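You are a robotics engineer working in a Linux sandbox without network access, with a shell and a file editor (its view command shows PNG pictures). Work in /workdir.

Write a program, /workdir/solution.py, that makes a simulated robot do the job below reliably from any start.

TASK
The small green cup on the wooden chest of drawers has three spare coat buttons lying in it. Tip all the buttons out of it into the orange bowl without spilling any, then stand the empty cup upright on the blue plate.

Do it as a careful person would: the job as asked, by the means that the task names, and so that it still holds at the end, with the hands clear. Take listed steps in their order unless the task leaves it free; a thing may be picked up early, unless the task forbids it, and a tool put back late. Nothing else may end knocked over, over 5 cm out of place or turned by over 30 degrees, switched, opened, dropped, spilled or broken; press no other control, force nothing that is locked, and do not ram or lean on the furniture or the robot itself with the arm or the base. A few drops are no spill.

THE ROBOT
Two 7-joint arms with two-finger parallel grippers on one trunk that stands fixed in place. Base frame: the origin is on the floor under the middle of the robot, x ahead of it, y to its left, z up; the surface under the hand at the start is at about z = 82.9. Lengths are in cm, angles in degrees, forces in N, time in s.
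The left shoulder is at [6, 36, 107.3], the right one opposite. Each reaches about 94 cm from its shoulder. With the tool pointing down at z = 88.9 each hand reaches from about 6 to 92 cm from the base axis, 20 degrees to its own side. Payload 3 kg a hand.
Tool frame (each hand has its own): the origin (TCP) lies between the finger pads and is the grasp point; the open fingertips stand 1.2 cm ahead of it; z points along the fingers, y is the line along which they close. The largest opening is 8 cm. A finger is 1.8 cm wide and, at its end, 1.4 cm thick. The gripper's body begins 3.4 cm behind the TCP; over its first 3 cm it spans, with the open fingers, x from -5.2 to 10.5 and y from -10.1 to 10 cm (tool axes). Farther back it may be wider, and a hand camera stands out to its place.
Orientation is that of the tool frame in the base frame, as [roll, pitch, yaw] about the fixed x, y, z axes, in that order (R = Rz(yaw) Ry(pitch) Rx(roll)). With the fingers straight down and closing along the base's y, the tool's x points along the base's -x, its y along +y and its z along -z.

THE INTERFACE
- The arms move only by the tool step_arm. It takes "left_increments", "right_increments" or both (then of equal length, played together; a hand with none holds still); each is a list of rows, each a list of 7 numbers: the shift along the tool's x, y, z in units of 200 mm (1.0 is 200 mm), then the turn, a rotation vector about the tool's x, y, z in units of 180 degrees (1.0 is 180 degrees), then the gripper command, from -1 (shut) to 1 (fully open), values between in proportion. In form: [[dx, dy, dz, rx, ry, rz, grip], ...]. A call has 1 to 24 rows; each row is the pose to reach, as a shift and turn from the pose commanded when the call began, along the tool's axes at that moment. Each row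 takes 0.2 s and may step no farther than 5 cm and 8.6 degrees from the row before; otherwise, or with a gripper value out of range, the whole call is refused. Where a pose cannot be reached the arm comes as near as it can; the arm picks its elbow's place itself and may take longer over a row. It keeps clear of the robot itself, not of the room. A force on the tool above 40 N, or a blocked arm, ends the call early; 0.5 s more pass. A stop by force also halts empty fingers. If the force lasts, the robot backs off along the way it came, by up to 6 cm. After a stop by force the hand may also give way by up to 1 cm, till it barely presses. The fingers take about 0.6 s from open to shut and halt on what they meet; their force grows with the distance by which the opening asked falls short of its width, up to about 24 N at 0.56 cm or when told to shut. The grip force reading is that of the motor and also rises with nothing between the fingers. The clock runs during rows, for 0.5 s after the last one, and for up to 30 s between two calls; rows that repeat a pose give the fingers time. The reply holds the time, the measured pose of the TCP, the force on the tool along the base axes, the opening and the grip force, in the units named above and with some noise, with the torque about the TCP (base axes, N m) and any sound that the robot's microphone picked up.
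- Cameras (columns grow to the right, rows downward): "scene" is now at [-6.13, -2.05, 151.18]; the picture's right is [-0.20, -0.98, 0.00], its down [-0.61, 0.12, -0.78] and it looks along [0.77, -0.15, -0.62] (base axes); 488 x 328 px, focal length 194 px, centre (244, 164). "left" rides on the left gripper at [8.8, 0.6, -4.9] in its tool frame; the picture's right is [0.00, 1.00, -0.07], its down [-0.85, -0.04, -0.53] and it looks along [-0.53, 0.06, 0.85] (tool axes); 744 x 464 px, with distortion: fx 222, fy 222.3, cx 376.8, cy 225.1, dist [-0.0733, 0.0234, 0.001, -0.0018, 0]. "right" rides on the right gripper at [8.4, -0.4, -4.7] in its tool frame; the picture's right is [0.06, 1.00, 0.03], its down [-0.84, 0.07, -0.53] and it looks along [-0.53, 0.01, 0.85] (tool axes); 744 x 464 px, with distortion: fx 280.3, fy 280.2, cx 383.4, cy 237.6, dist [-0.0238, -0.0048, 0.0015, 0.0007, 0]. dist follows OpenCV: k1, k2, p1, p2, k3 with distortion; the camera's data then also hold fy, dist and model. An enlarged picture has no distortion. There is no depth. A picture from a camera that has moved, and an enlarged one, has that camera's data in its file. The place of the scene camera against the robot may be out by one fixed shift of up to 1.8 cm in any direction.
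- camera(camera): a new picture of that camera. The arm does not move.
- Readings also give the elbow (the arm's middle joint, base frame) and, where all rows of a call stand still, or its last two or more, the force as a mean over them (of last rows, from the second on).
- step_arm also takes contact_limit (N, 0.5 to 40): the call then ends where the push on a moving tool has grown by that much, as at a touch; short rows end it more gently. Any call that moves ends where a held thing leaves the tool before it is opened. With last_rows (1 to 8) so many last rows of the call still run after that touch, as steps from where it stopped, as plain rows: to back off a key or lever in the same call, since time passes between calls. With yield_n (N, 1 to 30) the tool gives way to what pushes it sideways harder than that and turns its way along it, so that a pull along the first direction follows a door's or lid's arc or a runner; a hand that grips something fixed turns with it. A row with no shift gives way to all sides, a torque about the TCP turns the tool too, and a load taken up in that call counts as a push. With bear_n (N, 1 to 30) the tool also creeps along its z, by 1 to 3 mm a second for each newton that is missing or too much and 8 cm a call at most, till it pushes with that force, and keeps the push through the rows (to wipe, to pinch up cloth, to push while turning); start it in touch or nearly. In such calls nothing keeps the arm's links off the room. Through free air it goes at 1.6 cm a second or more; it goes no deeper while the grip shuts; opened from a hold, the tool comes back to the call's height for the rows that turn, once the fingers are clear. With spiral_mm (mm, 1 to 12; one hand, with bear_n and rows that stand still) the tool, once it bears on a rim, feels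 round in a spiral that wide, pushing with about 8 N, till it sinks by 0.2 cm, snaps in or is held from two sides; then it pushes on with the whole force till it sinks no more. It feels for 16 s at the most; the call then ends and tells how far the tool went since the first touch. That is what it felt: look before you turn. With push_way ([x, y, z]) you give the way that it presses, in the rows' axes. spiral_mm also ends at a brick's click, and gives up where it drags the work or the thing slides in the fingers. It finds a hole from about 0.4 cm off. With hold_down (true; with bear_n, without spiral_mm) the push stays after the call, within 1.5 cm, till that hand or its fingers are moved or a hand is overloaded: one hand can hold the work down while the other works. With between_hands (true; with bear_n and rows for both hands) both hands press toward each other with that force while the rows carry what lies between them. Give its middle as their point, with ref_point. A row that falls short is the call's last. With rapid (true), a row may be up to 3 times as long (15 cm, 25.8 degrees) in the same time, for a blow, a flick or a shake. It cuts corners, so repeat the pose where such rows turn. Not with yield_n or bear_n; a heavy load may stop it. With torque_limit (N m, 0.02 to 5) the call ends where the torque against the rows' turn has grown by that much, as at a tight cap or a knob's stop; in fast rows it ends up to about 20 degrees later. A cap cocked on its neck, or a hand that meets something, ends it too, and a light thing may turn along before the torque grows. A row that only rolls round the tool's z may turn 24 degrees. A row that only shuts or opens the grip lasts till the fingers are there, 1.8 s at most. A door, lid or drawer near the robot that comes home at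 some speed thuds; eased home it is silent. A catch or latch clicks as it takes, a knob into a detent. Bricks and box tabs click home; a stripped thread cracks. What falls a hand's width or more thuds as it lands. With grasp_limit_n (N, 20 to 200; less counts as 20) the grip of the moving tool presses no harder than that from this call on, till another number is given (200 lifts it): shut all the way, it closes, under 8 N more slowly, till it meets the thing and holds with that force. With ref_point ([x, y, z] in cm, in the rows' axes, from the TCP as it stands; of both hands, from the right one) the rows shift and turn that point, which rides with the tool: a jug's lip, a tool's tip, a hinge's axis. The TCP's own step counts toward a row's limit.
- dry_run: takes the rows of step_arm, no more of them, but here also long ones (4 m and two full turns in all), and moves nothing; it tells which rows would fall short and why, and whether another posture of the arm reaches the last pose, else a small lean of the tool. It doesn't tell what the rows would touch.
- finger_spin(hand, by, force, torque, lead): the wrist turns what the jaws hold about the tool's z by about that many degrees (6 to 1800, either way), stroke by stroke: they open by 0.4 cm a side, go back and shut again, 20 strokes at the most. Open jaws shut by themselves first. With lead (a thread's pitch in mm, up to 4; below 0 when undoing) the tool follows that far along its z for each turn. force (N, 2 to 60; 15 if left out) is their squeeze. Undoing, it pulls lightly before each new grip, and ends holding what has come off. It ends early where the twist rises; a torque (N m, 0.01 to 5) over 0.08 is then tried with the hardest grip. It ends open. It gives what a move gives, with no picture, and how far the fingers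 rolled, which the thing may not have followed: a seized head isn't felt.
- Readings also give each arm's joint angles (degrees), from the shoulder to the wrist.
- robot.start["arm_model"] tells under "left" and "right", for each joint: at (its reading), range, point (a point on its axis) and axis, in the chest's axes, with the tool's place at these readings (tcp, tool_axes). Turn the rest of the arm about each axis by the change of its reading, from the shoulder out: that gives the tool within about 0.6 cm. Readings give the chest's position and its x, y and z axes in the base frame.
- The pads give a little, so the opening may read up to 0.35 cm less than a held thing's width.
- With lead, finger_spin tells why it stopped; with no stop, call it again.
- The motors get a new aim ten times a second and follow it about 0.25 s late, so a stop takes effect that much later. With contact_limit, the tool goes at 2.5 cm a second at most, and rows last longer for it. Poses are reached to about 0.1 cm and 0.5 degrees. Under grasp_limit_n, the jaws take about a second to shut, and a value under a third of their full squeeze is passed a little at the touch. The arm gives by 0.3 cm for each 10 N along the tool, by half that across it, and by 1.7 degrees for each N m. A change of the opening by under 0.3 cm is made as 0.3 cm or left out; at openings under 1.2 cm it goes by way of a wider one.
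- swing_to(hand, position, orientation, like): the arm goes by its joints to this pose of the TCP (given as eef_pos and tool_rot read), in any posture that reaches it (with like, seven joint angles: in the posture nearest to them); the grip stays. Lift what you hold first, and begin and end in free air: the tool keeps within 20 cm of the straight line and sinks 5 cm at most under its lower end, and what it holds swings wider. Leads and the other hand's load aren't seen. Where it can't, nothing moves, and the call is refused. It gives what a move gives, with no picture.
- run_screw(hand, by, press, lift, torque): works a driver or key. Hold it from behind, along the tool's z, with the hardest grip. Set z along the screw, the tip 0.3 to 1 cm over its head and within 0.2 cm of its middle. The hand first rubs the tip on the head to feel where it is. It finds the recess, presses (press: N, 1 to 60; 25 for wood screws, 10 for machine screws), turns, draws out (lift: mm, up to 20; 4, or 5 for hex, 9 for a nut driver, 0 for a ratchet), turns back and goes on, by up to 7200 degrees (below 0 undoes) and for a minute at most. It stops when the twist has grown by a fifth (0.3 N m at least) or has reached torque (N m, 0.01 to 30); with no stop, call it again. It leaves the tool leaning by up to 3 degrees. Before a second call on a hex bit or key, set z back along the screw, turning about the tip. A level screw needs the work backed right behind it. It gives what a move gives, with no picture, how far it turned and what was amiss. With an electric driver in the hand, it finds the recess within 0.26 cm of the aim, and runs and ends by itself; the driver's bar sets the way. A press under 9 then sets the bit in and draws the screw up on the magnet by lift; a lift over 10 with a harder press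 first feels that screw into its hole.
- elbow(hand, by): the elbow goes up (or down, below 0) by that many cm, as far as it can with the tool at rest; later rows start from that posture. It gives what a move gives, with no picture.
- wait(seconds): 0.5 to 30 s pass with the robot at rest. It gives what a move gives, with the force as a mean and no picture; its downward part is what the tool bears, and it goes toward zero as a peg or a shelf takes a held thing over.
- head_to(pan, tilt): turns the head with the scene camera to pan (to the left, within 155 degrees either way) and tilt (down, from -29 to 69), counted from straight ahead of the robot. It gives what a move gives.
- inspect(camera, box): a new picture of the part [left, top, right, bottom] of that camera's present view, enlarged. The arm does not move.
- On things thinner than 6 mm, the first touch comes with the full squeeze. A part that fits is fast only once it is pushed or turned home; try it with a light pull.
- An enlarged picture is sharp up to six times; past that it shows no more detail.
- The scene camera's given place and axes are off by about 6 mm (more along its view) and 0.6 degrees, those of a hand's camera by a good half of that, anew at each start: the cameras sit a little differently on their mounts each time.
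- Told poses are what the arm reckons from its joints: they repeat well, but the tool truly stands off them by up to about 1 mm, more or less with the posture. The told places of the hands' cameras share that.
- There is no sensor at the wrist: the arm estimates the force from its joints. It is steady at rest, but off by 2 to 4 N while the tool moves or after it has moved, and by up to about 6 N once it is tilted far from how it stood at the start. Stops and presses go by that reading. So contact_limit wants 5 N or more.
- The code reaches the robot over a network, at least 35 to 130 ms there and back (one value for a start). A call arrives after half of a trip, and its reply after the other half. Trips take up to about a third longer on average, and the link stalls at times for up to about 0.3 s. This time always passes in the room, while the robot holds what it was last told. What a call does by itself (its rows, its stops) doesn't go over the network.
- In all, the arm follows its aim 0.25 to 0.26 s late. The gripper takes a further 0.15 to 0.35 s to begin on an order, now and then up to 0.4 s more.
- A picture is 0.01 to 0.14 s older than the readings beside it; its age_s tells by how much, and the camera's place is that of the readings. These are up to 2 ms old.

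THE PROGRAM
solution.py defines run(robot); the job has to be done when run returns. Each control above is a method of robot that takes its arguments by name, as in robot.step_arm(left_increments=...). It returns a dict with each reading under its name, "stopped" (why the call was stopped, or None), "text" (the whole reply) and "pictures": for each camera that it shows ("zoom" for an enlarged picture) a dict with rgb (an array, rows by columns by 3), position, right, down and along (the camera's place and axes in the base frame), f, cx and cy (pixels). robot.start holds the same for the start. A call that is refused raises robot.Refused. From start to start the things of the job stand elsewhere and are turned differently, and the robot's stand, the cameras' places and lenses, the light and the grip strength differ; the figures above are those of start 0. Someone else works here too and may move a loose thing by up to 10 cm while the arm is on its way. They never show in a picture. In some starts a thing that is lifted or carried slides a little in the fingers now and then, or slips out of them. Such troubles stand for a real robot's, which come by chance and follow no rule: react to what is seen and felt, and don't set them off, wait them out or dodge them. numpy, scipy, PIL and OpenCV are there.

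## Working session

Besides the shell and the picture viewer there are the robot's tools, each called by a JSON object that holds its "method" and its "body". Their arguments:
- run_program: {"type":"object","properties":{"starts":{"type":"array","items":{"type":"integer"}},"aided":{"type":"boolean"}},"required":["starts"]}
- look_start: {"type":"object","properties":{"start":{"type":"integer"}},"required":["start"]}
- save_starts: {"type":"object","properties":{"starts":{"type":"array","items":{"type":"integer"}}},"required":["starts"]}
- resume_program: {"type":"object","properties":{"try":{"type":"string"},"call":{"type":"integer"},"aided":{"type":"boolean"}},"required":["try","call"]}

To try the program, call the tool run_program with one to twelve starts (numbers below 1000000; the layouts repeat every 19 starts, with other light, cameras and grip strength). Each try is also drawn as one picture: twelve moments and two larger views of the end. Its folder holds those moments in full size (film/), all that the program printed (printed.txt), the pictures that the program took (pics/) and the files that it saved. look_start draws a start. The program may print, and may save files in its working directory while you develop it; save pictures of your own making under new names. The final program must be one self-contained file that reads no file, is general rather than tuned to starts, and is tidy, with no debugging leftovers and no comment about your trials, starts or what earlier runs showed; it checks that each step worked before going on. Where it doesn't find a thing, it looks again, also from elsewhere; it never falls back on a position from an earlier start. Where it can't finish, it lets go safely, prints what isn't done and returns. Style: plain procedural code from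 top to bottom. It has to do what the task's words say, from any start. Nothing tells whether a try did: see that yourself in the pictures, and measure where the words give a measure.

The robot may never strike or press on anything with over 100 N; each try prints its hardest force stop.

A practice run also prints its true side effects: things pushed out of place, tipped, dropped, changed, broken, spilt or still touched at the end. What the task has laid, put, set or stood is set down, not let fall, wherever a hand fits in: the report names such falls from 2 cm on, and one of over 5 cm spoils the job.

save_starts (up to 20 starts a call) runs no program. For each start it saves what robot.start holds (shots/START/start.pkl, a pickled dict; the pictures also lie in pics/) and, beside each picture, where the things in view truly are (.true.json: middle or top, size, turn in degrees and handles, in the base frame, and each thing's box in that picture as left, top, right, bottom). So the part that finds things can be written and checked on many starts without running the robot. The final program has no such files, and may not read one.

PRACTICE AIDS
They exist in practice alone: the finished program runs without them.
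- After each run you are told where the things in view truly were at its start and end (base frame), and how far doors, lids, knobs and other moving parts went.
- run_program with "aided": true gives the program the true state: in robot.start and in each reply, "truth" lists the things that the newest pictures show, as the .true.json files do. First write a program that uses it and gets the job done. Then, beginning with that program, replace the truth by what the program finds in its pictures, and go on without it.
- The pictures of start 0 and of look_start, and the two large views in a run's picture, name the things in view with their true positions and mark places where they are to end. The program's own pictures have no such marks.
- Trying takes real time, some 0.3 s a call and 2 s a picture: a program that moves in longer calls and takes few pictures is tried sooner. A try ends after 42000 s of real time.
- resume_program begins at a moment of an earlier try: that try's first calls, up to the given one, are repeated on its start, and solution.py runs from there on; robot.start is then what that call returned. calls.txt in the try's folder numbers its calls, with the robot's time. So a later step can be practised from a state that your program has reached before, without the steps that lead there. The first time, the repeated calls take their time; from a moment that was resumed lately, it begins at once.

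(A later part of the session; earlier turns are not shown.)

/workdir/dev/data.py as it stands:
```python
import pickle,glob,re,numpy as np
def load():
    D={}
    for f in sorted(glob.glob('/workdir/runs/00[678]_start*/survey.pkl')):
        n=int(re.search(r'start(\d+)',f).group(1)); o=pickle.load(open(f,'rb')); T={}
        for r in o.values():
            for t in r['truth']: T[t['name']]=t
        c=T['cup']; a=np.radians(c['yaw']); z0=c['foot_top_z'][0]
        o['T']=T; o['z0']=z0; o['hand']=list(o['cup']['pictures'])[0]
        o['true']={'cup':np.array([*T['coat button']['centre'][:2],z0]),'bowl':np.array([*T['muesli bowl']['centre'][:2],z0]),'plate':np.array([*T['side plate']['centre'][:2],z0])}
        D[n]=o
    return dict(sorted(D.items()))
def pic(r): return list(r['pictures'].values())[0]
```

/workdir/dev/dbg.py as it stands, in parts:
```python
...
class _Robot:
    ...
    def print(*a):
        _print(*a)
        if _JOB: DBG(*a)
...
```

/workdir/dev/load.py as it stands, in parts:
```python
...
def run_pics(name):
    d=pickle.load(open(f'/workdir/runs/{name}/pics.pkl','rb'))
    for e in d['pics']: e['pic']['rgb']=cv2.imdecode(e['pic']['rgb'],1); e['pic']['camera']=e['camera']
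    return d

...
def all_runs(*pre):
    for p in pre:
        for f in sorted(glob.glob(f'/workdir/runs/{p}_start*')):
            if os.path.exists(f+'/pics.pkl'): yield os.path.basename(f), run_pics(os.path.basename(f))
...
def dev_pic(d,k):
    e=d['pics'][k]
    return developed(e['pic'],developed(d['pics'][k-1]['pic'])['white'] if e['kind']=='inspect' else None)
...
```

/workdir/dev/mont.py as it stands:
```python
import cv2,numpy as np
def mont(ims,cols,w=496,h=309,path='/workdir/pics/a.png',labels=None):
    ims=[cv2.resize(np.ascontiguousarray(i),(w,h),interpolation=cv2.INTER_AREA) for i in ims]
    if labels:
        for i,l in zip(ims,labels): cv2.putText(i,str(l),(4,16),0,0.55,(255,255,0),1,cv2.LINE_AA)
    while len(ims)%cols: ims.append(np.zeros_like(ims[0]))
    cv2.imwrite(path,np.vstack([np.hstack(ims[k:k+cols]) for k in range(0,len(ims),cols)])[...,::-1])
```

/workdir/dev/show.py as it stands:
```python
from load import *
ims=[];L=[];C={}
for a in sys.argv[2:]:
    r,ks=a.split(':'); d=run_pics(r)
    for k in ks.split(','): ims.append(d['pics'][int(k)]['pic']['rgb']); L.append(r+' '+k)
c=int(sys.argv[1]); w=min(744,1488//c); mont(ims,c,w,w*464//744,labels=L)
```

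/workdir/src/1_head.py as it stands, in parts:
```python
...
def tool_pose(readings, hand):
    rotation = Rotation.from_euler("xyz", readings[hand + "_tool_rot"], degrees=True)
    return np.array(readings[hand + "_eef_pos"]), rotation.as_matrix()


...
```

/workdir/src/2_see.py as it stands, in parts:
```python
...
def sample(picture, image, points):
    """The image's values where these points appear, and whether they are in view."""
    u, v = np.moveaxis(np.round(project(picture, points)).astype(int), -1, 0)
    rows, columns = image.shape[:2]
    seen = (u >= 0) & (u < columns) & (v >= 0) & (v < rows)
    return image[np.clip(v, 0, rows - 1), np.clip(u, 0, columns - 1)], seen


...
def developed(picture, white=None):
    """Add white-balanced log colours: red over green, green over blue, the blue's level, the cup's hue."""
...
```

```bash
cd /workdir && cat runs/014_start0/log.txt | cut -c1-190
```

```text
      pic 0 camera left ['find_things', 'survey']
      pic 1 camera right ['find_things', 'survey']
      pic 2 camera scene ['find_things', 'survey']
  cup sightings [(0.93, 0.31), (0.88, 0.93)]
      t 4.7 l [ 50.06  29.97 121.78] w 8.0 0.1 F [ 1.4 -0.5  1.9] q [  6 -25   0 124   6  74 -30] dq 1.0 
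      t 6.6 l [ 45.96  40.04 122.02] w 8.0 0.0 F [0.8 0.1 1.1] q [-11 -32  -1 129  14  78 -76] dq 2.0 
      t 9.4 r [ 66.6  -31.01 115.59] w 8.0 0.0 F [ 0.2  1.8 -1.8] q [-3  9 -2 98 33 79 77] dq 2.0 
      pic 3 camera right ['look_from_above', 'survey']
      t 12.9 r [ 75.15 -25.65 114.11] w 8.0 0.1 F [ 1.2  0.8 -0.8] q [  4  20   1  84  13  67 -17] dq 1.0 
      t 15.9 r [ 82.25 -15.6  114.87] w 8.0 0.0 F [ 0.1  1.4 -1.3] q [  15   31    1   71   -6   55 -112] dq 1.0 
      t 17.7 r [ 84.06  -9.68 115.49] w 8.0 0.1 F [ 1.2 -0.8 -1.8] q [  19   36    2   65  -16   50 -153] dq 2.0 
      pic 4 camera right ['look_from_above', 'survey']
      t 19.9 r [ 74.29 -17.42 117.21] w 8.0 0.2 F [ 0.8  1.2 -1.5] q [  17   13    0   94  -15   50 -117] dq 0.0 
      t 21.5 r [ 63.52 -26.04 118.97] w 8.0 0.1 F [ 1.3  1.4 -1.1] q [ 14  -6  -3 113  -8  56 -86] dq 3.0 
      t 22.9 r [ 52.82 -34.55 120.87] w 8.0 0.2 F [ 2.2  0.8 -2.6] q [  1 -25  -1 127   4  64 -62] dq 1.0 
      t 24.0 r [ 45.95 -40.04 122.01] w 8.0 0.0 F [ 0.6  1.4 -0.2] q [ -9 -35  -1 134  11  71 -48] dq 1.0 
      t 25.5 l [ 53.89  28.87 119.92] w 8.0 0.0 F [ 0.5 -0.3  1.2] q [  9 -19   0 122   0  69 -80] dq 0.0 
      t 27.0 l [ 61.75  17.94 117.77] w 8.0 0.0 F [-0.7  0.9  1. ] q [ 14  -2   8 108 -15  64 -88] dq 8.0 
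      t 28.4 l [ 70.29   5.95 115.53] w 8.0 0.0 F [ 1.1 -0.7  1.4] q [  30   19    2   86  -30   63 -103] dq 2.0 
      t 29.4 l [ 71.53   4.16 115.22] w 8.0 0.1 F [-0.7 -0.4  1.7] q [  30   22    2   82  -32   63 -106] dq 2.0 
      pic 5 camera left ['look_from_above', 'survey']
      pic 6 inspect left ['survey', 'attempt']
  cup sightings [(0.89, 0.61)]
  err survey cup [ 0.17 -0.16 -0.53] 0.0 1.0 bowl [-0.7   0.49] plate [-0.27 -0.47]
plan right yaw -187.5 lean 45.0 direct True cost 9.77
      t 34.9 l [ 63.01  16.1  117.67] w 8.0 0.0 F [-0.8  0.6  1.2] q [ 24   1   0 105 -18  64 -90] dq 0.0 
      t 36.4 l [ 55.18  27.12 119.82] w 8.0 0.1 F [-0.5  1.3  1.5] q [ 11 -16   0 120  -3  68 -81] dq 0.0 
      t 37.8 l [ 47.23  38.19 122.06] w 8.0 0.0 F [0.8 0.2 1.3] q [ -8 -30   0 128  12  77 -77] dq 0.0 
      t 38.7 l [ 45.97  40.01 122.31] w 8.0 0.1 F [-0.1  1.8  1.2] q [-10 -32  -2 129  14  78 -76] dq 3.0 
      t 40.8 r [ 53.55 -28.27 114.75] w 8.0 0.0 F [-0.2  0.3 -2.5] q [  4 -22   0 134  22  55 -56] dq 0.0 
      t 42.2 r [ 61.17 -16.51 107.65] w 8.0 0.2 F [-1.   0.8 -0.4] q [ 12  -1   2 124  37  44 -73] dq 2.0 
      t 43.7 r [ 68.71  -4.77 100.27] w 8.0 0.0 F [ 0.3  0.3 -1.2] q [ 21  24   1 103  50  44 -90] dq 1.0 
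      t 45.5 r [74.9   4.6  94.41] w 8.0 0.0 F [ 0.2  3.1 -0.5] q [ 23  47   2  74  53  51 -97] dq 2.0 
      t 46.6 r [75.59  5.8  93.76] w 8.0 0.0 F [ 1.6  1.8 -1. ] q [ 23  50   2  70  52  52 -97] dq 2.0 
      pic 7 camera right ['pick_up', 'handle_cup']
  cup sightings [(0.65, 1.59)]
  err hover cup [ 0.04 -0.14 -0.13] 0.0 1.0 bowl [-0.7   0.49] plate [-0.27 -0.47]
      t 49.5 r [75.51  5.82 92.79] w 8.0 0.0 F [ 0.6  1.1 -0.9] q [ 23  51   2  70  52  52 -98] dq 2.0 
      t 53.0 r [75.4   5.86 88.09] w 8.0 0.1 F [ 1.   2.7 -0.5] q [  22   56    4   68   53   50 -100] dq 4.0 
      t 54.8 r [75.39  5.87 88.06] w 6.29 24.2 F [ 0.8  2.9 -0.6] q [  22   56    4   68   53   50 -100] dq 4.0 
      pic 8 camera right ['pick_up', 'handle_cup']
held fit [(0.66, array([-1.23,  0.39,  0.73])), (0.3, array([-0.55, -0.51, -0.4 ])), (0.26, array([-0.44, -0.65, -0.59])), (0.33, array([-0.27, -0.72,  1.07]))]
      t 56.7 r [75.39  5.85 90.1 ] w 6.29 24.0 F [ 1.   2.5 -3.6] q [ 24  54   2  69  54  51 -99] dq 2.0 
      pic 9 camera right ['slide_of_cup', 'pick_up']
held fit [(0.8, array([-0.39, -0.14, -0.04])), (0.33, array([-0.31,  0.08, -0.86])), (0.27, array([-0.23,  0.12, -1.04])), (0.33, array([-0.16, -0.21,  0.09]))]
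  slide [-0.39 -0.14 -0.04]
  err held [ 0.04 -0.12 -0.2 ] hold [ 0.35 -0.05  5.34] lean 45.0
  pour cost 3.89
      t 58.2 r [75.66  5.52 96.65] w 6.29 23.7 F [ 2.   2.7 -3.2] q [ 24  48   1  70  52  54 -94] dq 1.0 
      t 59.3 r [84.37 -4.71 97.13] w 6.29 24.1 F [ 1.3  2.2 -2.5] q [ 19  51  -3  65  54  46 -84] dq 3.0 
      t 60.3 r [87.93 -8.81 97.27] w 6.29 24.2 F [ 0.   2.9 -2.6] q [ 14  54   1  61  48  41 -76] dq 1.0 
      pic 10 camera right ['slide_of_cup', 'bring_over_bowl']
held fit [(0.86, array([-0.07,  0.07, -0.01])), (0.46, array([-0.51,  0.07, -0.46])), (0.25, array([-0.37, -0.25,  0.02])), (0.24, array([-0.21, -1.01,  1.6 ]))]
  slide [-0.07  0.07 -0.01]
  err held [-0.04 -0.11 -0.09] hold [ 0.35 -0.05  5.32] lean 45.0
      pic 11 camera left ['seems_moved', 'bring_over_bowl']
  recheck bowl left 0.0 0.65 0.86
      pic 12 camera scene ['seems_moved', 'bring_over_bowl']
  recheck bowl scene 0.0 0.71 1.06
      t 62.8 r [ 89.08 -11.33  97.28] w 6.23 22.9 F [-0.4  1.2 -2.1] q [ 16  54   1  60   2  37 -66] dq 1.0 
      t 64.7 r [ 89.82 -11.91  97.28] w 6.23 22.8 F [ 0.5  1.5 -3.3] q [ 19  56   0  58 -44  39 -53] dq 0.0 
      t 66.1 r [ 89.62 -10.96  97.25] w 6.23 22.8 F [ 0.4 -1.5 -2.2] q [ 22  57   0  58 -66  43 -47] dq 0.0 
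      t 67.1 r [ 89.43 -10.74  97.26] w 6.23 22.7 F [ 1.7  0.4 -3.2] q [ 24  56  -3  60 -71  43 -46] dq 3.0 
  tilt 98.72 0
      t 68.2 r [ 89.34 -10.34  97.23] w 6.21 22.0 F [ 2.  -1.  -2.4] q [ 22  57   1  59 -81  48 -44] dq 1.0  heard: thud
  tilt 104.96 1
      t 69.2 r [ 89.19 -10.12  97.26] w 6.21 21.8 F [ 2.7  0.7 -1.9] q [ 24  57  -1  61 -86  48 -44] dq 1.0 
  tilt 110.5 0
      t 70.2 r [89.04 -9.68 97.3 ] w 6.21 22.1 F [ 1.6  1.2 -2.4] q [ 27  58  -4  61 -90  50 -43] dq 4.0 
  tilt 116.56 0
      t 71.1 r [88.87 -9.43 97.26] w 6.21 22.0 F [ 1.2  0.4 -3.4] q [ 26  58  -2  62 -98  52 -43] dq 2.0 
  tilt 122.16 0
      t 72.1 r [88.62 -9.03 97.26] w 6.21 22.2 F [ 2.3  0.5 -4.1] q [  27   58   -2   63 -104   55  -42] dq 2.0 
  tilt 127.5 0
      t 73.1 r [88.47 -8.85 97.24] w 6.21 22.0 F [ 0.9  1.8 -3.6] q [  27   58   -2   64 -110   58  -42] dq 2.0 
  tilt 132.78 0
      t 74.0 r [88.27 -8.66 97.3 ] w 6.21 21.7 F [ 2.4  0.1 -3.6] q [  28   58   -2   66 -116   60  -43] dq 2.0 
  tilt 137.47 0
      t 75.0 r [88.08 -8.43 97.29] w 6.21 22.0 F [ 2.3  2.4 -2.4] q [  28   58   -2   67 -121   62  -43] dq 2.0 
  tilt 141.9 0
      t 76.6 r [88.09 -8.45 97.26] w 6.21 22.2 F [ 2.7  1.9 -2. ] q [  28   58   -2   67 -121   62  -43] dq 2.0 
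      t 78.2 r [88.98 -9.7  97.24] w 6.21 21.9 F [ 1.2  0.  -4.3] q [ 25  58  -2  61 -92  51 -43] dq 2.0 
      t 79.8 r [ 89.76 -11.34  97.29] w 6.21 21.9 F [ 1.4  0.7 -3.8] q [ 21  56  -1  58 -59  41 -49] dq 1.0 
      t 81.5 r [ 89.58 -11.92  97.31] w 6.21 22.5 F [ 0.6 -0.3 -2.9] q [ 17  55   1  59 -21  37 -59] dq 1.0 
      t 82.5 r [ 89.44 -11.83  97.3 ] w 6.21 22.5 F [ 2.7  0.9 -3.6] q [ 16  54   1  60 -13  36 -62] dq 1.0 
      t 85.2 r [ 84.32 -11.36 100.19] w 6.21 22.3 F [ 1.3  0.4 -3.6] q [  17   47    1   63    3   53 -136] dq 1.0 
      t 87.0 r [ 80.75 -11.01 102.18] w 6.21 22.2 F [-0.1  1.8 -3. ] q [  17   47    2   57   -2   71 -176] dq 2.0 
      pic 13 camera right ['look_from_above', 'pour']
      pic 14 inspect right ['pour', 'handle_cup']
  buttons 3
  stand cost 4.54 [ 66.63 -26.67  83.57]
      t 88.9 r [ 72.99 -19.89  96.97] w 6.21 22.6 F [ 1.1  1.9 -2.7] q [  10   49    3   57    4   96 -171] dq 3.0 
      t 90.1 r [ 66.96 -26.73  92.92] w 6.21 22.6 F [ 1.6  0.  -5.3] q [   4   54    2   55    8  114 -166] dq 2.0 
      pic 15 camera left ['seems_moved', 'bring_over_plate']
  recheck plate left 0.0 0.56 1.61
      pic 16 camera scene ['seems_moved', 'bring_over_plate']
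  recheck plate scene 0.0 0.81 1.06
      pic 17 camera right ['slide_of_cup', 'set_down']
held fit [(0.77, array([-0.22,  0.04,  0.21])), (0.65, array([-0.18,  0.14,  0.29])), (0.15, array([ 0.09, -0.  ,  2.56]))]
  slide [-0.22  0.04  0.21]
  err held [ 0.36  0.11 -0.14] hold [ 0.35 -0.05  5.31] lean 45.0
      t 92.5 r [ 66.99 -26.7   90.23] w 6.21 22.7 F [ 1.7  0.5 -3.3] q [   5   56    0   56   10  112 -167] dq 0.0 
      t 95.4 r [ 66.98 -26.7   88.6 ] w 6.21 21.5 F [ 2.5  0.1 -0.9] q [   5   57    0   56    9  110 -167] dq 0.0 stopped in row 11 (right hand): the force on the tool changed by as much as
  touch True 0.52
      t 97.2 r [ 66.98 -26.69  88.6 ] w 8.0 0.2 F [ 2.6  0.1 -1.1] q [   5   57    0   56    9  110 -167] dq 0.0 
      t 99.0 r [ 66.94 -26.7   95.62] w 8.0 0.0 F [ 1.4  0.7 -3.4] q [   4   53    1   53    9  117 -166] dq 1.0 
      t 101.0 r [ 59.75 -27.61  98.44] w 8.0 0.0 F [ 2.8  1.2 -1.5] q [   4   30    0   89   14  102 -157] dq 0.0 
      t 102.7 r [ 50.01 -29.16 102.61] w 8.0 0.0 F [ 1.1  1.  -1.8] q [   3    6   -3  118   20   91 -141] dq 3.0 
      t 104.1 r [ 43.03 -30.87 106.74] w 8.0 0.0 F [ 3.8  0.8 -4.1] q [  -4  -15    0  135   24   86 -125] dq 0.0 
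      t 105.4 r [ 39.24 -33.26 111.64] w 8.0 0.0 F [ 0.4  0.8 -1.8] q [  -9  -33    0  144   24   84 -104] dq 0.0 
      t 106.9 r [ 40.73 -36.52 117.23] w 8.0 0.0 F [-0.6  2.8 -1.2] q [-10 -39  -1 141  20  79 -77] dq 2.0 
      t 108.4 r [ 45.97 -40.   122.75] w 8.0 0.0 F [ 0.9  0.6 -0.4] q [-10 -35  -1 132  11  72 -48] dq 1.0 
      pic 18 camera left ['find_things', 'survey']
      pic 19 camera right ['find_things', 'survey']
      pic 20 camera scene ['find_things', 'survey']
  cup sightings [(0.9, 0.97), (0.68, 0.32)]
      t 112.9 r [ 63.57 -22.67 116.48] w 8.0 0.1 F [ 0.6 -0.6 -2.7] q [ 17   2   5 107 -34  71 -87] dq 5.0 
      pic 21 camera right ['look_from_above', 'survey']
      t 115.0 r [ 77.82 -14.01 116.45] w 8.0 0.0 F [-0.3  0.6 -1. ] q [  18   22    3   83  -28   53 -126] dq 3.0 
      t 116.7 r [ 84.92  -9.65 116.37] w 8.0 0.0 F [1.4 0.1 0.4] q [  20   38    0   60  -14   53 -154] dq 0.0 
      pic 22 camera right ['look_from_above', 'survey']
      t 118.8 r [ 75.78 -16.31 116.72] w 8.0 0.1 F [-0.3  1.4 -1. ] q [  19   15   -2   95  -18   42 -146] dq 2.0 
      t 121.2 r [ 63.74 -24.96 117.16] w 8.0 0.1 F [ 0.7  1.4 -1. ] q [  17   -9   -4  124  -24   38 -138] dq 4.0 
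      t 122.3 r [ 62.64 -25.8  117.27] w 8.0 0.0 F [ 0.6  1.4 -1.6] q [  12  -12    0  126  -23   38 -138] dq 0.0 
      pic 23 camera right ['look_from_above', 'survey']
      pic 24 inspect right ['survey', 'attempt']
  cup sightings [(0.99, 1.32)]
  err survey cup [-0.   -0.09  0.53] 5.0 0.96 bowl [-0.43  0.54] plate [0.14 0.8 ]
      t 126.9 r [ 46.05 -40.01 123.15] w 8.0 0.0 F [1.3 2.2 0.6] q [-10 -35   0 132  11  73 -49] dq 0.0 
Done 3
```

```bash
cd /workdir && grep -v '^      ' runs/014_start3/log.txt | grep -v tilt | cut -c1-190; grep -n -B8 -A8 'not between' runs/014_start3/log.txt | cut -c1-220
```

```text
  cup sightings [(0.89, 0.24), (0.78, 1.0)]
  cup sightings [(1.0, 0.1)]
  err survey cup [-0.16  0.31  0.71] -2.0 1.0 bowl [-0.35  0.58] plate [-0.01  0.62]
plan left yaw -172.5 lean 45.0 direct True cost 10.27
  cup sightings [(0.9, 0.29)]
  err hover cup [-0.03  0.18  0.27] -2.0 1.0 bowl [-0.35  0.58] plate [-0.01  0.62]
held fit [(0.92, array([-0.19,  0.09, -0.31])), (0.92, array([-0.34,  0.06, -0.35])), (0.7, array([-0.55, -0.01, -0.4 ])), (0.51, array([-0.68, -0.05, -0.41]))]
held fit [(0.93, array([ 0.  , -0.02,  0.12])), (0.91, array([-0.09, -0.03,  0.09])), (0.79, array([-0.29, -0.07,  0.01])), (0.5, array([-0.35, -0.11, -0.  ]))]
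  slide [ 0.   -0.02  0.12]
  err held [0.03 0.21 0.35] hold [0.35 0.05 6.12] lean 45.0
  pour cost 4.27
held fit [(0.99, array([ 0.01, -0.01,  0.09])), (0.94, array([-0.14,  0.03,  0.07])), (0.64, array([-0.46, -0.04, -0.04])), (0.31, array([-0.24, -0.21,  0.13]))]
  slide [ 0.01 -0.01  0.09]
  err held [0.22 0.09 0.36] hold [0.35 0.05 6.12] lean 45.0
  recheck bowl right 0.0 0.88 0.86
  recheck bowl scene 0.07 0.79 1.68
  buttons 3
  stand cost 5.33 [71.82 16.71 81.87]
held fit [(0.86, array([-0.2 ,  0.02, -0.1 ])), (0.89, array([-0.31,  0.08, -0.11])), (0.73, array([-0.45, -0.11, -0.19])), (0.31, array([-0.33,  0.14, -0.09]))]
  slide [-0.31  0.08 -0.11]
  err held [0.36 0.09 0.48] hold [0.35 0.05 6.23] lean 45.0
  touch True 0.21
  cup sightings [(0.87, 0.05), (1.0, 0.82)]
  cup sightings [(0.96, 0.36)]
  err survey cup [-0.09  0.24  0.36] -1.0 0.98 bowl [-0.37  0.46] plate [-0.06  0.55]
plan right yaw -232.5 lean -50.0 direct True cost 2.17
  cup sightings [(1.0, 0.43)]
  err hover cup [-0.28  0.15  0.62] 1.0 0.97 bowl [-0.37  0.46] plate [-0.06  0.55]
held fit [(0.9, array([0.06, 0.07, 0.29])), (0.89, array([ 0.15,  0.05, -0.09])), (0.95, array([-0.09,  0.28, -0.79])), (0.94, array([-0.13,  0.32, -0.94]))]
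held fit [(0.9, array([ 0.15, -0.18,  1.05])), (0.06, array([-0.88,  0.97,  1.95])), (0.87, array([ 0.17, -0.18,  0.87])), (0.94, array([ 0.07, -0.11,  0.23])), (0.95, array([-0.05,  0.05, -
  slide [-0.05  0.05 -0.16]
  err held [-0.37  0.17  0.4 ] hold [-0.23  0.3   4.91] lean -50.0
  stand cost 2.01 [ 86.14 -22.55  83.02]
Trouble: the cup is not between the fingers
  cup sightings [(0.85, 0.31), (0.91, 0.7)]
  cup sightings [(0.96, 0.57)]
  err survey cup [-0.32  0.22  0.6 ] -3.0 1.0 bowl [-0.36  0.46] plate [-0.03  0.55]
plan right yaw -135.0 lean -35.0 direct True cost 2.17
  cup sightings [(0.38, 0.19)]
Trouble: the cup is no longer where it was
  cup sightings [(0.85, 0.21), (0.92, 0.81)]
  cup sightings [(0.97, 0.51)]
  err survey cup [-0.22  0.15  0.4 ] -3.0 0.98 bowl [-0.26  0.49] plate [-0.06  0.57]
plan right yaw -127.5 lean -35.0 direct True cost 2.34
  cup sightings [(0.42, 0.21)]
  err hover cup [-0.01  0.02 -0.  ] 1.0 0.97 bowl [-0.26  0.49] plate [-0.06  0.57]
held fit [(0.59, array([-0.51, -0.61, -0.17])), (0.55, array([-0.21, -0.52, -0.55])), (0.29, array([-0.18,  1.33, -0.82]))]
held fit [(0.61, array([-0.02,  0.01,  0.03])), (0.57, array([-0.01, -0.06, -0.64])), (0.41, array([-0.51,  0.21, -2.27]))]
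  slide [-0.02  0.01  0.03]
  err held [-0.07  0.06 -0.09] hold [-0.17 -0.23  4.6 ] lean -35.0
  stand cost 2.32 [ 86.14 -22.53  82.4 ]
  recheck plate left 0.0 0.5 0.51
  recheck plate scene 0.0 0.52 0.28
held fit [(0.69, array([0.28, 0.5 , 1.02])), (0.69, array([0.25, 0.46, 0.89])), (0.6, array([0.03, 0.14, 0.24])), (0.56, array([-0.06,  0.01,  0.05]))]
  slide [0.25 0.46 0.89]
  err held [-0.03  0.06 -0.03] hold [-0.17 -0.23  4.6 ] lean -35.0
  touch True 0.44
  cup sightings [(0.94, 0.95), (0.79, 0.37)]
  cup sightings [(0.99, 1.04)]
  err survey cup [-0.35  0.06  0.95] 4.0 0.98 bowl [-0.32  0.58] plate [0.05 0.73]
Done 3
123-held fit [(0.9, array([0.06, 0.07, 0.29])), (0.89, array([ 0.15,  0.05, -0.09])), (0.95, array([-0.09,  0.28, -0.79])), (0.94, array([-0.13,  0.32, -0.94]))]
124-      t 116.0 r [70.61 15.88 88.87] w 6.16 43.6 F [-0.6  0.  -1.4] q [ 42  53  -2  75 -71  30 -83] dq 2.0 
125-      pic 25 camera right ['slide_of_cup', 'pick_up']
126-held fit [(0.9, array([ 0.15, -0.18,  1.05])), (0.06, array([-0.88,  0.97,  1.95])), (0.87, array([ 0.17, -0.18,  0.87])), (0.94, array([ 0.07, -0.11,  0.23])), (0.95, array([-0.05,  0.05, -0.16]))]
127-  slide [-0.05  0.05 -0.16]
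128-  err held [-0.37  0.17  0.4 ] hold [-0.23  0.3   4.91] lean -50.0
129-  stand cost 2.01 [ 86.14 -22.55  83.02]
130-      t 118.0 r [64.33  7.97 90.09] w 2.52 5.8 F [-5.   1.  10.2] q [ 40  36   1 100 -82  35 -65] dq 1.0 stopped (right hand): the held thing left the tool; the commanded pose is now the measured one
131:Trouble: the cup is not between the fingers
132-      t 120.6 r [64.38  7.99 90.19] w 7.96 0.5 F [ 0.5 -0.7  0.6] q [ 40  36   1 100 -82  34 -65] dq 1.0 
133-      t 122.4 r [64.38  7.8  96.68] w 7.96 0.0 F [-0.4 -0.7 -0.9] q [ 38  29   3 102 -76  36 -72] dq 3.0 
134-      t 125.2 r [ 45.95 -40.04 122.24] w 7.96 0.1 F [ 0.2  0.6 -0.7] q [ -9 -35  -1 133  11  72 -50] dq 1.0 
135-      pic 26 camera left ['find_things', 'survey']
136-      pic 27 camera right ['find_things', 'survey']
137-      pic 28 camera scene ['find_things', 'survey']
138-  cup sightings [(0.85, 0.31), (0.91, 0.7)]
139-      t 128.8 r [ 56.96 -33.92 120.06] w 7.96 0.0 F [-1.3  0.4 -1. ] q [  3 -15   0 118  -3  68 -63] dq 0.0 
```

View /workdir/runs/014_start0/film.png

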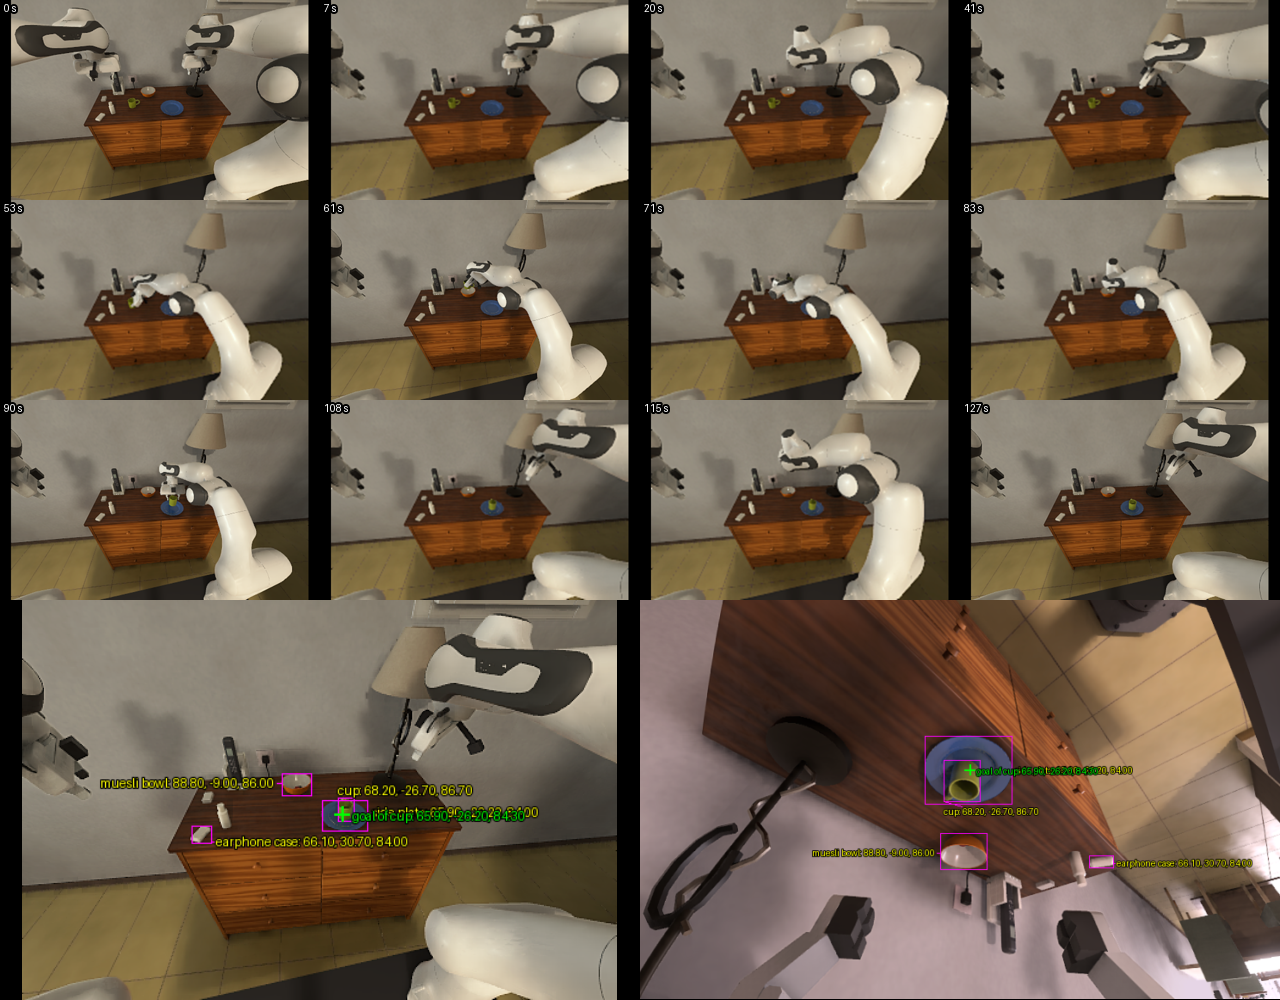

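```bash
cd /workdir && grep -n 'pic ' runs/014_start3/log.txt | sed -n '22,48p'; sed -n '112,122p' runs/014_start3/log.txt; cd dev && python show.py 3 014_start3:23,24,25,27,33,41,42 014_start0:7,8
```

```text
109:      pic 21 camera left ['look_from_above', 'survey']
110:      pic 22 inspect left ['survey', 'attempt']
116:      pic 23 camera right ['pick_up', 'handle_cup']
122:      pic 24 camera right ['pick_up', 'handle_cup']
125:      pic 25 camera right ['slide_of_cup', 'pick_up']
135:      pic 26 camera left ['find_things', 'survey']
136:      pic 27 camera right ['find_things', 'survey']
137:      pic 28 camera scene ['find_things', 'survey']
142:      pic 29 camera right ['look_from_above', 'survey']
144:      pic 30 camera right ['look_from_above', 'survey']
150:      pic 31 camera left ['look_from_above', 'survey']
151:      pic 32 inspect left ['survey', 'attempt']
158:      pic 33 camera right ['pick_up', 'handle_cup']
166:      pic 34 camera left ['find_things', 'survey']
167:      pic 35 camera right ['find_things', 'survey']
168:      pic 36 camera scene ['find_things', 'survey']
173:      pic 37 camera right ['look_from_above', 'survey']
176:      pic 38 camera right ['look_from_above', 'survey']
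182:      pic 39 camera left ['look_from_above', 'survey']
183:      pic 40 inspect left ['survey', 'attempt']
190:      pic 41 camera right ['pick_up', 'handle_cup']
196:      pic 42 camera right ['pick_up', 'handle_cup']
199:      pic 43 camera right ['slide_of_cup', 'pick_up']
210:      pic 44 camera left ['seems_moved', 'bring_over_plate']
212:      pic 45 camera scene ['seems_moved', 'bring_over_plate']
214:      pic 46 camera right ['slide_of_cup', 'set_down']
229:      pic 47 camera left ['find_things', 'survey']
  err survey cup [-0.09  0.24  0.36] -1.0 0.98 bowl [-0.37  0.46] plate [-0.06  0.55]
plan right yaw -232.5 lean -50.0 direct True cost 2.17
      t 103.3 l [ 46.11  39.95 121.95] w 8.0 0.0 F [0.5 0.6 0.3] q [-10 -32  -1 131  13  76 -68] dq 1.0 
      t 107.2 r [70.89 15.98 92.73] w 8.0 0.0 F [0.6 0.5 0.4] q [ 42  50   0  75 -68  33 -86] dq 0.0 
      pic 23 camera right ['pick_up', 'handle_cup']
  cup sightings [(1.0, 0.43)]
  err hover cup [-0.28  0.15  0.62] 1.0 0.97 bowl [-0.37  0.46] plate [-0.06  0.55]
      t 109.2 r [70.66 15.85 91.79] w 8.0 0.1 F [0.5 0.8 0.5] q [ 41  50  -1  76 -70  30 -85] dq 1.0 
      t 112.6 r [70.62 15.88 87.  ] w 8.0 0.1 F [ 1.1 -0.3 -0.4] q [ 42  55  -2  74 -72  29 -81] dq 2.0 
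      t 114.3 r [70.61 15.92 86.88] w 6.16 44.3 F [ 0.7 -0.1  0.2] q [ 42  55  -2  74 -72  29 -81] dq 2.0 
      pic 24 camera right ['pick_up', 'handle_cup']
```

View /workdir/pics/a.png

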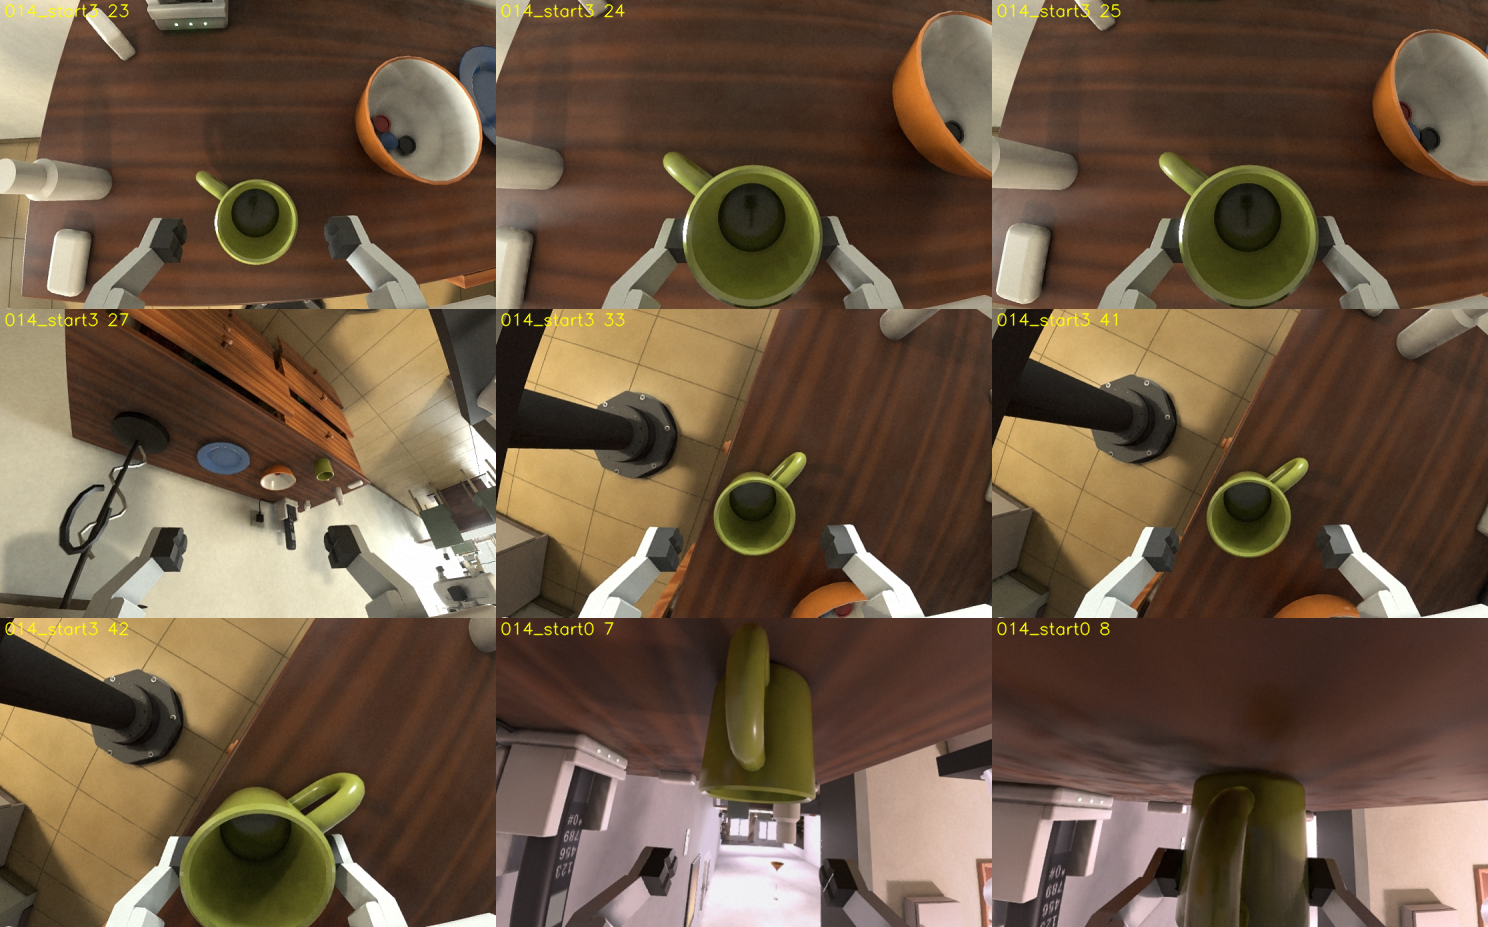

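```bash
cd /workdir/dev && cat > t14.py <<'E'
from load import *
d=run_pics('014_start3')
ims=[]
for k in (33,42):
    p=dev_pic(d,k); print(p['white'])
    for n,(u,v) in dict(floor=(300,280),floor2=(250,400),floor3=(380,40),cup=(385,350),rim=(335,330),wood=(500,200)).items(): print(k,n,p['rgb'][v,u],[round(float(p[c][v,u]),2) for c in ('red','yellow','light','green')])
    ims+=[p['rgb'],np.dstack([np.clip(p['green']*300,0,255).astype(np.uint8)]*3),np.dstack([np.clip(p['red']*400+128,0,255).astype(np.uint8)]*3)]
mont(ims,3,496,309)
E
python t14.py
```

```text
[1.24 1.02 0.65]
33 floor [72 55 33] [0.07, 0.04, 4.07, -0.15]
33 floor2 [158 123  77] [0.05, 0.02, 4.81, -0.13]
33 floor3 [158 128  85] [0.02, -0.05, 4.92, -0.14]
33 cup [65 66 21] [-0.2, 0.66, 3.58, 0.31]
33 rim [145 150  73] [-0.22, 0.26, 4.76, -0.12]
33 wood [80 51 33] [0.22, -0.05, 4.1, -0.55]
[1.24 1.02 0.64]
42 floor [67 45 28] [0.15, -0.04, 4.01, -0.41]
42 floor2 [131 133 124] [-0.21, -0.37, 5.28, -0.73]
42 floor3 [175 141  93] [0.02, -0.03, 4.99, -0.12]
42 cup [27 28  5] [-0.18, 0.86, 2.64, 0.56]
42 rim [17 20  6] [-0.21, 0.59, 2.56, 0.22]
42 wood [81 53 39] [0.21, -0.1, 4.12, -0.59]
```

View /workdir/pics/a.png

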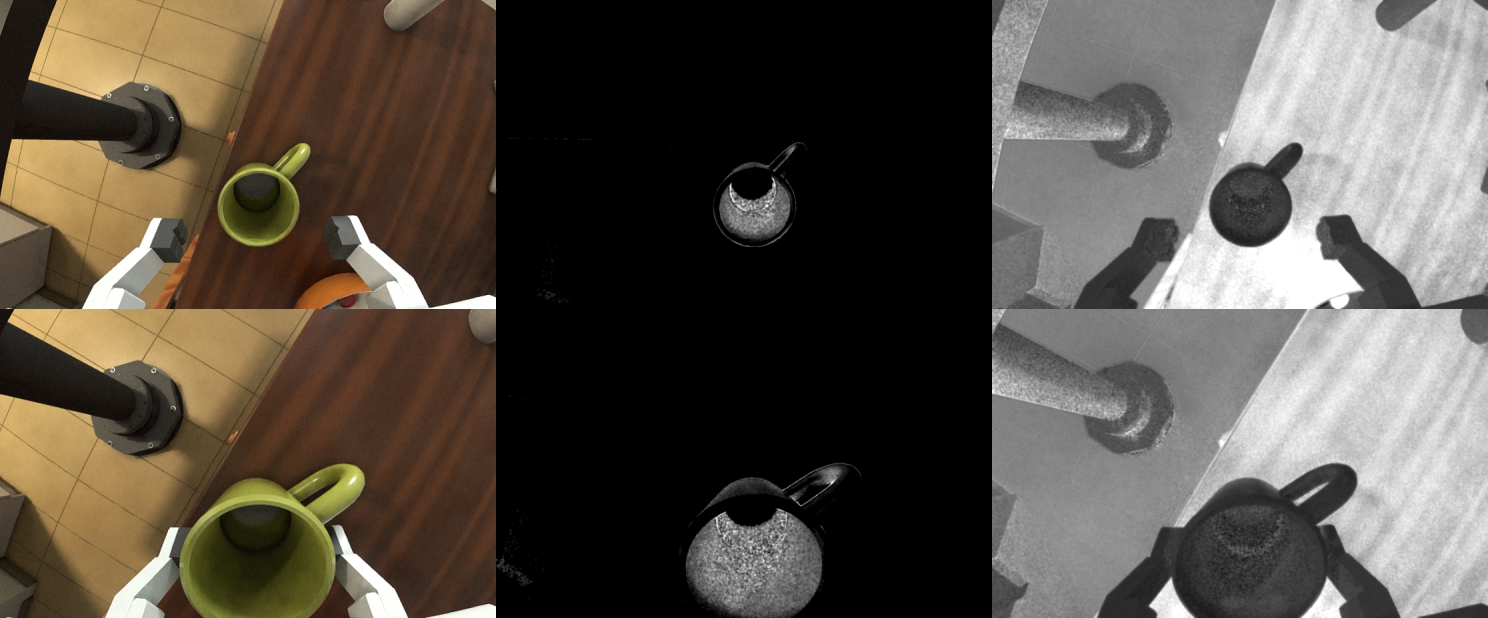

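```bash
cd /workdir/dev && cat > t15.py <<'E'
from load import *
for name,d in all_runs('014'):
    for cam in ('left','right','scene'):
        w0=developed(d['start']['pictures'][cam])['white']
        ws=np.array([developed(e['pic'])['white'] for e in d['pics'] if e['camera']==cam and e['kind']=='camera'])
        f=lambda w:np.stack([np.log(w[...,0]/w[...,1]),np.log(w[...,1]/w[...,2])],-1)
        fs=[]
        if cam!='scene':
            for e in d['pics']:
                if e['camera']==cam and e['kind']=='camera' and e['readings'][cam+'_width']>7.8:
                    T=tool_pose(e['readings'],cam)
                    pts=np.array([(0.9,s*y,z) for s in(-1,1) for y,z in((5.3,-1.5),(5.6,-2),(6,-2.5))])
                    v,_=sample(e['pic'],e['pic']['rgb'],T[0]+pts@T[1].T); fs.append(f(np.median(v,axis=0)))
        print(name,cam,'start',f(w0),'\n   red',f(ws)[:,0],'\n   yel',f(ws)[:,1])
        if fs: print('   finger',np.array(fs).T)
E
python t15.py
```

```text
014_start0 left start [0.1  0.07] 
   red [0.1  0.08 0.09 0.08 0.09] 
   yel [0.07 0.05 0.06 0.04 0.06]
   finger [[0.1  0.04 0.05 0.05 0.05]
 [0.09 0.03 0.03 0.02 0.02]]
014_start0 right start [ 0.15 -0.01] 
   red [0.15 0.16 0.14 0.11 0.16 0.14 0.14 0.17 0.15 0.14 0.16 0.14 0.17] 
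   yel [-0.01  0.01 -0.01 -0.01  0.05  0.02 -0.01  0.07  0.04 -0.02  0.02 -0.02  0.12]
   finger [[ 0.15  0.07  0.25  0.22  0.13  0.15  0.26  0.17]
 [-0.01 -0.03  0.09  0.13 -0.02  0.02  0.09  0.02]]
014_start0 scene start [0.04 0.12] 
   red [0.04 0.03 0.03 0.03] 
   yel [0.12 0.1  0.1  0.1 ]
014_start1 left start [0.08 0.05] 
   red [0.08 0.1  0.08 0.08 0.08] 
   yel [0.05 0.09 0.05 0.05 0.05]
   finger [[ 0.06  0.    0.   -0.   -0.01]
 [ 0.05 -0.04 -0.03 -0.03 -0.03]]
014_start1 right start [0.01 0.07] 
   red [ 0.01  0.01  0.03 -0.01 -0.   -0.   -0.    0.04  0.01  0.    0.    0.02 -0.01] 
   yel [0.07 0.08 0.12 0.06 0.06 0.06 0.07 0.15 0.07 0.07 0.07 0.09 0.06]
   finger [[-0.   -0.03 -0.02  0.08  0.03 -0.04 -0.03 -0.03]
 [ 0.05  0.05  0.05  0.17  0.12  0.08  0.08  0.06]]
014_start1 scene start [0.04 0.06] 
   red [0.04 0.03 0.04 0.04] 
   yel [0.06 0.05 0.06 0.05]
014_start11 left start [0.11 0.08] 
   red [0.11 0.13 0.11 0.11 0.12] 
   yel [0.08 0.1  0.08 0.08 0.08]
   finger [[ 0.07 -0.   -0.01 -0.    0.  ]
 [ 0.1   0.02  0.04  0.03  0.03]]
014_start11 right start [0.18 0.05] 
   red [0.18 0.17 0.15 0.16 0.16 0.16 0.12 0.15 0.13 0.18 0.21 0.18 0.16] 
   yel [0.05 0.07 0.06 0.04 0.04 0.04 0.01 0.12 0.02 0.04 0.06 0.04 0.1 ]
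   finger [[ 0.13  0.06  0.08  0.25  0.14  0.12  0.1   0.12]
 [ 0.06 -0.02  0.02  0.15  0.09  0.08  0.06  0.08]]
014_start11 scene start [0.08 0.06] 
   red [0.08 0.08 0.08 0.09] 
   yel [0.06 0.05 0.05 0.06]
014_start2 left start [0.04 0.15] 
   red [0.04 0.03 0.03 0.03] 
   yel [0.15 0.14 0.14 0.14]
   finger [[ 0.01 -0.03  0.02 -0.01]
 [ 0.18  0.1   0.13  0.11]]
014_start2 right start [0.11 0.12] 
   red [0.11 0.11 0.11 0.11 0.06 0.06 0.05 0.06 0.13 0.1  0.1  0.11 0.1  0.11] 
   yel [0.12 0.12 0.11 0.12 0.09 0.09 0.08 0.1  0.15 0.12 0.11 0.12 0.11 0.12]
   finger [[0.09 0.09 0.07 0.08 0.11 0.07 0.03 0.04 0.03]
 [0.14 0.15 0.15 0.14 0.11 0.09 0.06 0.08 0.06]]
014_start2 scene start [0.17 0.07] 
   red [0.17 0.17 0.17 0.16] 
   yel [0.07 0.08 0.07 0.06]
014_start3 left start [0.01 0.16] 
   red [0.01 0.04 0.03 0.04 0.03 0.03 0.07 0.04 0.01 0.06 0.01 0.06 0.01 0.06 0.01 0.01] 
   yel [0.16 0.2  0.19 0.2  0.19 0.2  0.22 0.19 0.17 0.23 0.17 0.23 0.17 0.23 0.17 0.17]
   finger [[-0.01 -0.05 -0.06 -0.05 -0.05 -0.03 -0.06 -0.02 -0.06 -0.04 -0.05]
 [ 0.12  0.05  0.03  0.04  0.04  0.02  0.05  0.02  0.05  0.02  0.04]]
014_start3 right start [0.04 0.15] 
   red [0.04 0.04 0.05 0.04 0.04 0.04 0.05 0.05 0.07 0.06 0.04 0.04 0.05 0.19 0.04 0.04 0.05 0.19 0.19 0.19 0.07 0.04 0.04 0.06 0.05] 
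   yel [0.15 0.15 0.15 0.15 0.15 0.16 0.15 0.14 0.16 0.15 0.15 0.16 0.15 0.46 0.15 0.16 0.15 0.45 0.46 0.46 0.2  0.14 0.15 0.17 0.16]
   finger [[ 0.02  0.03  0.01  0.06  0.06  0.01  0.02  0.01  0.07  0.02  0.    0.    0.06  0.01  0.01 -0.02  0.05  0.01  0.01  0.01]
 [ 0.12  0.12  0.12  0.17  0.17  0.12  0.11  0.1   0.17  0.12  0.12  0.    0.16  0.13  0.12  0.04  0.17  0.12  0.12  0.13]]
014_start3 scene start [-0.    0.13] 
   red [-0.   -0.   -0.01 -0.01 -0.01 -0.   -0.01] 
   yel [0.13 0.15 0.15 0.15 0.15 0.15 0.15]
014_start5 left start [0.   0.17] 
   red [0.   0.   0.   0.01 0.01] 
   yel [0.17 0.16 0.17 0.16 0.17]
   finger [[-0.04 -0.04 -0.05 -0.04 -0.05]
 [ 0.06  0.1   0.07  0.06  0.06]]
014_start5 right start [0.1  0.11] 
   red [0.1  0.1  0.13 0.06 0.07 0.07 0.08 0.15 0.1  0.09 0.1  0.13 0.1 ] 
   yel [ 0.11  0.12  0.09 -0.   -0.    0.    0.01  0.08  0.13  0.06  0.13  0.08  0.13]
   finger [[ 0.03  0.09  0.09  0.05  0.11  0.09  0.07  0.09]
 [-0.07  0.03  0.02 -0.04  0.05  0.02  0.01  0.03]]
014_start5 scene start [0.1  0.04] 
   red [0.1  0.11 0.11 0.09] 
   yel [0.05 0.03 0.04 0.06]
```

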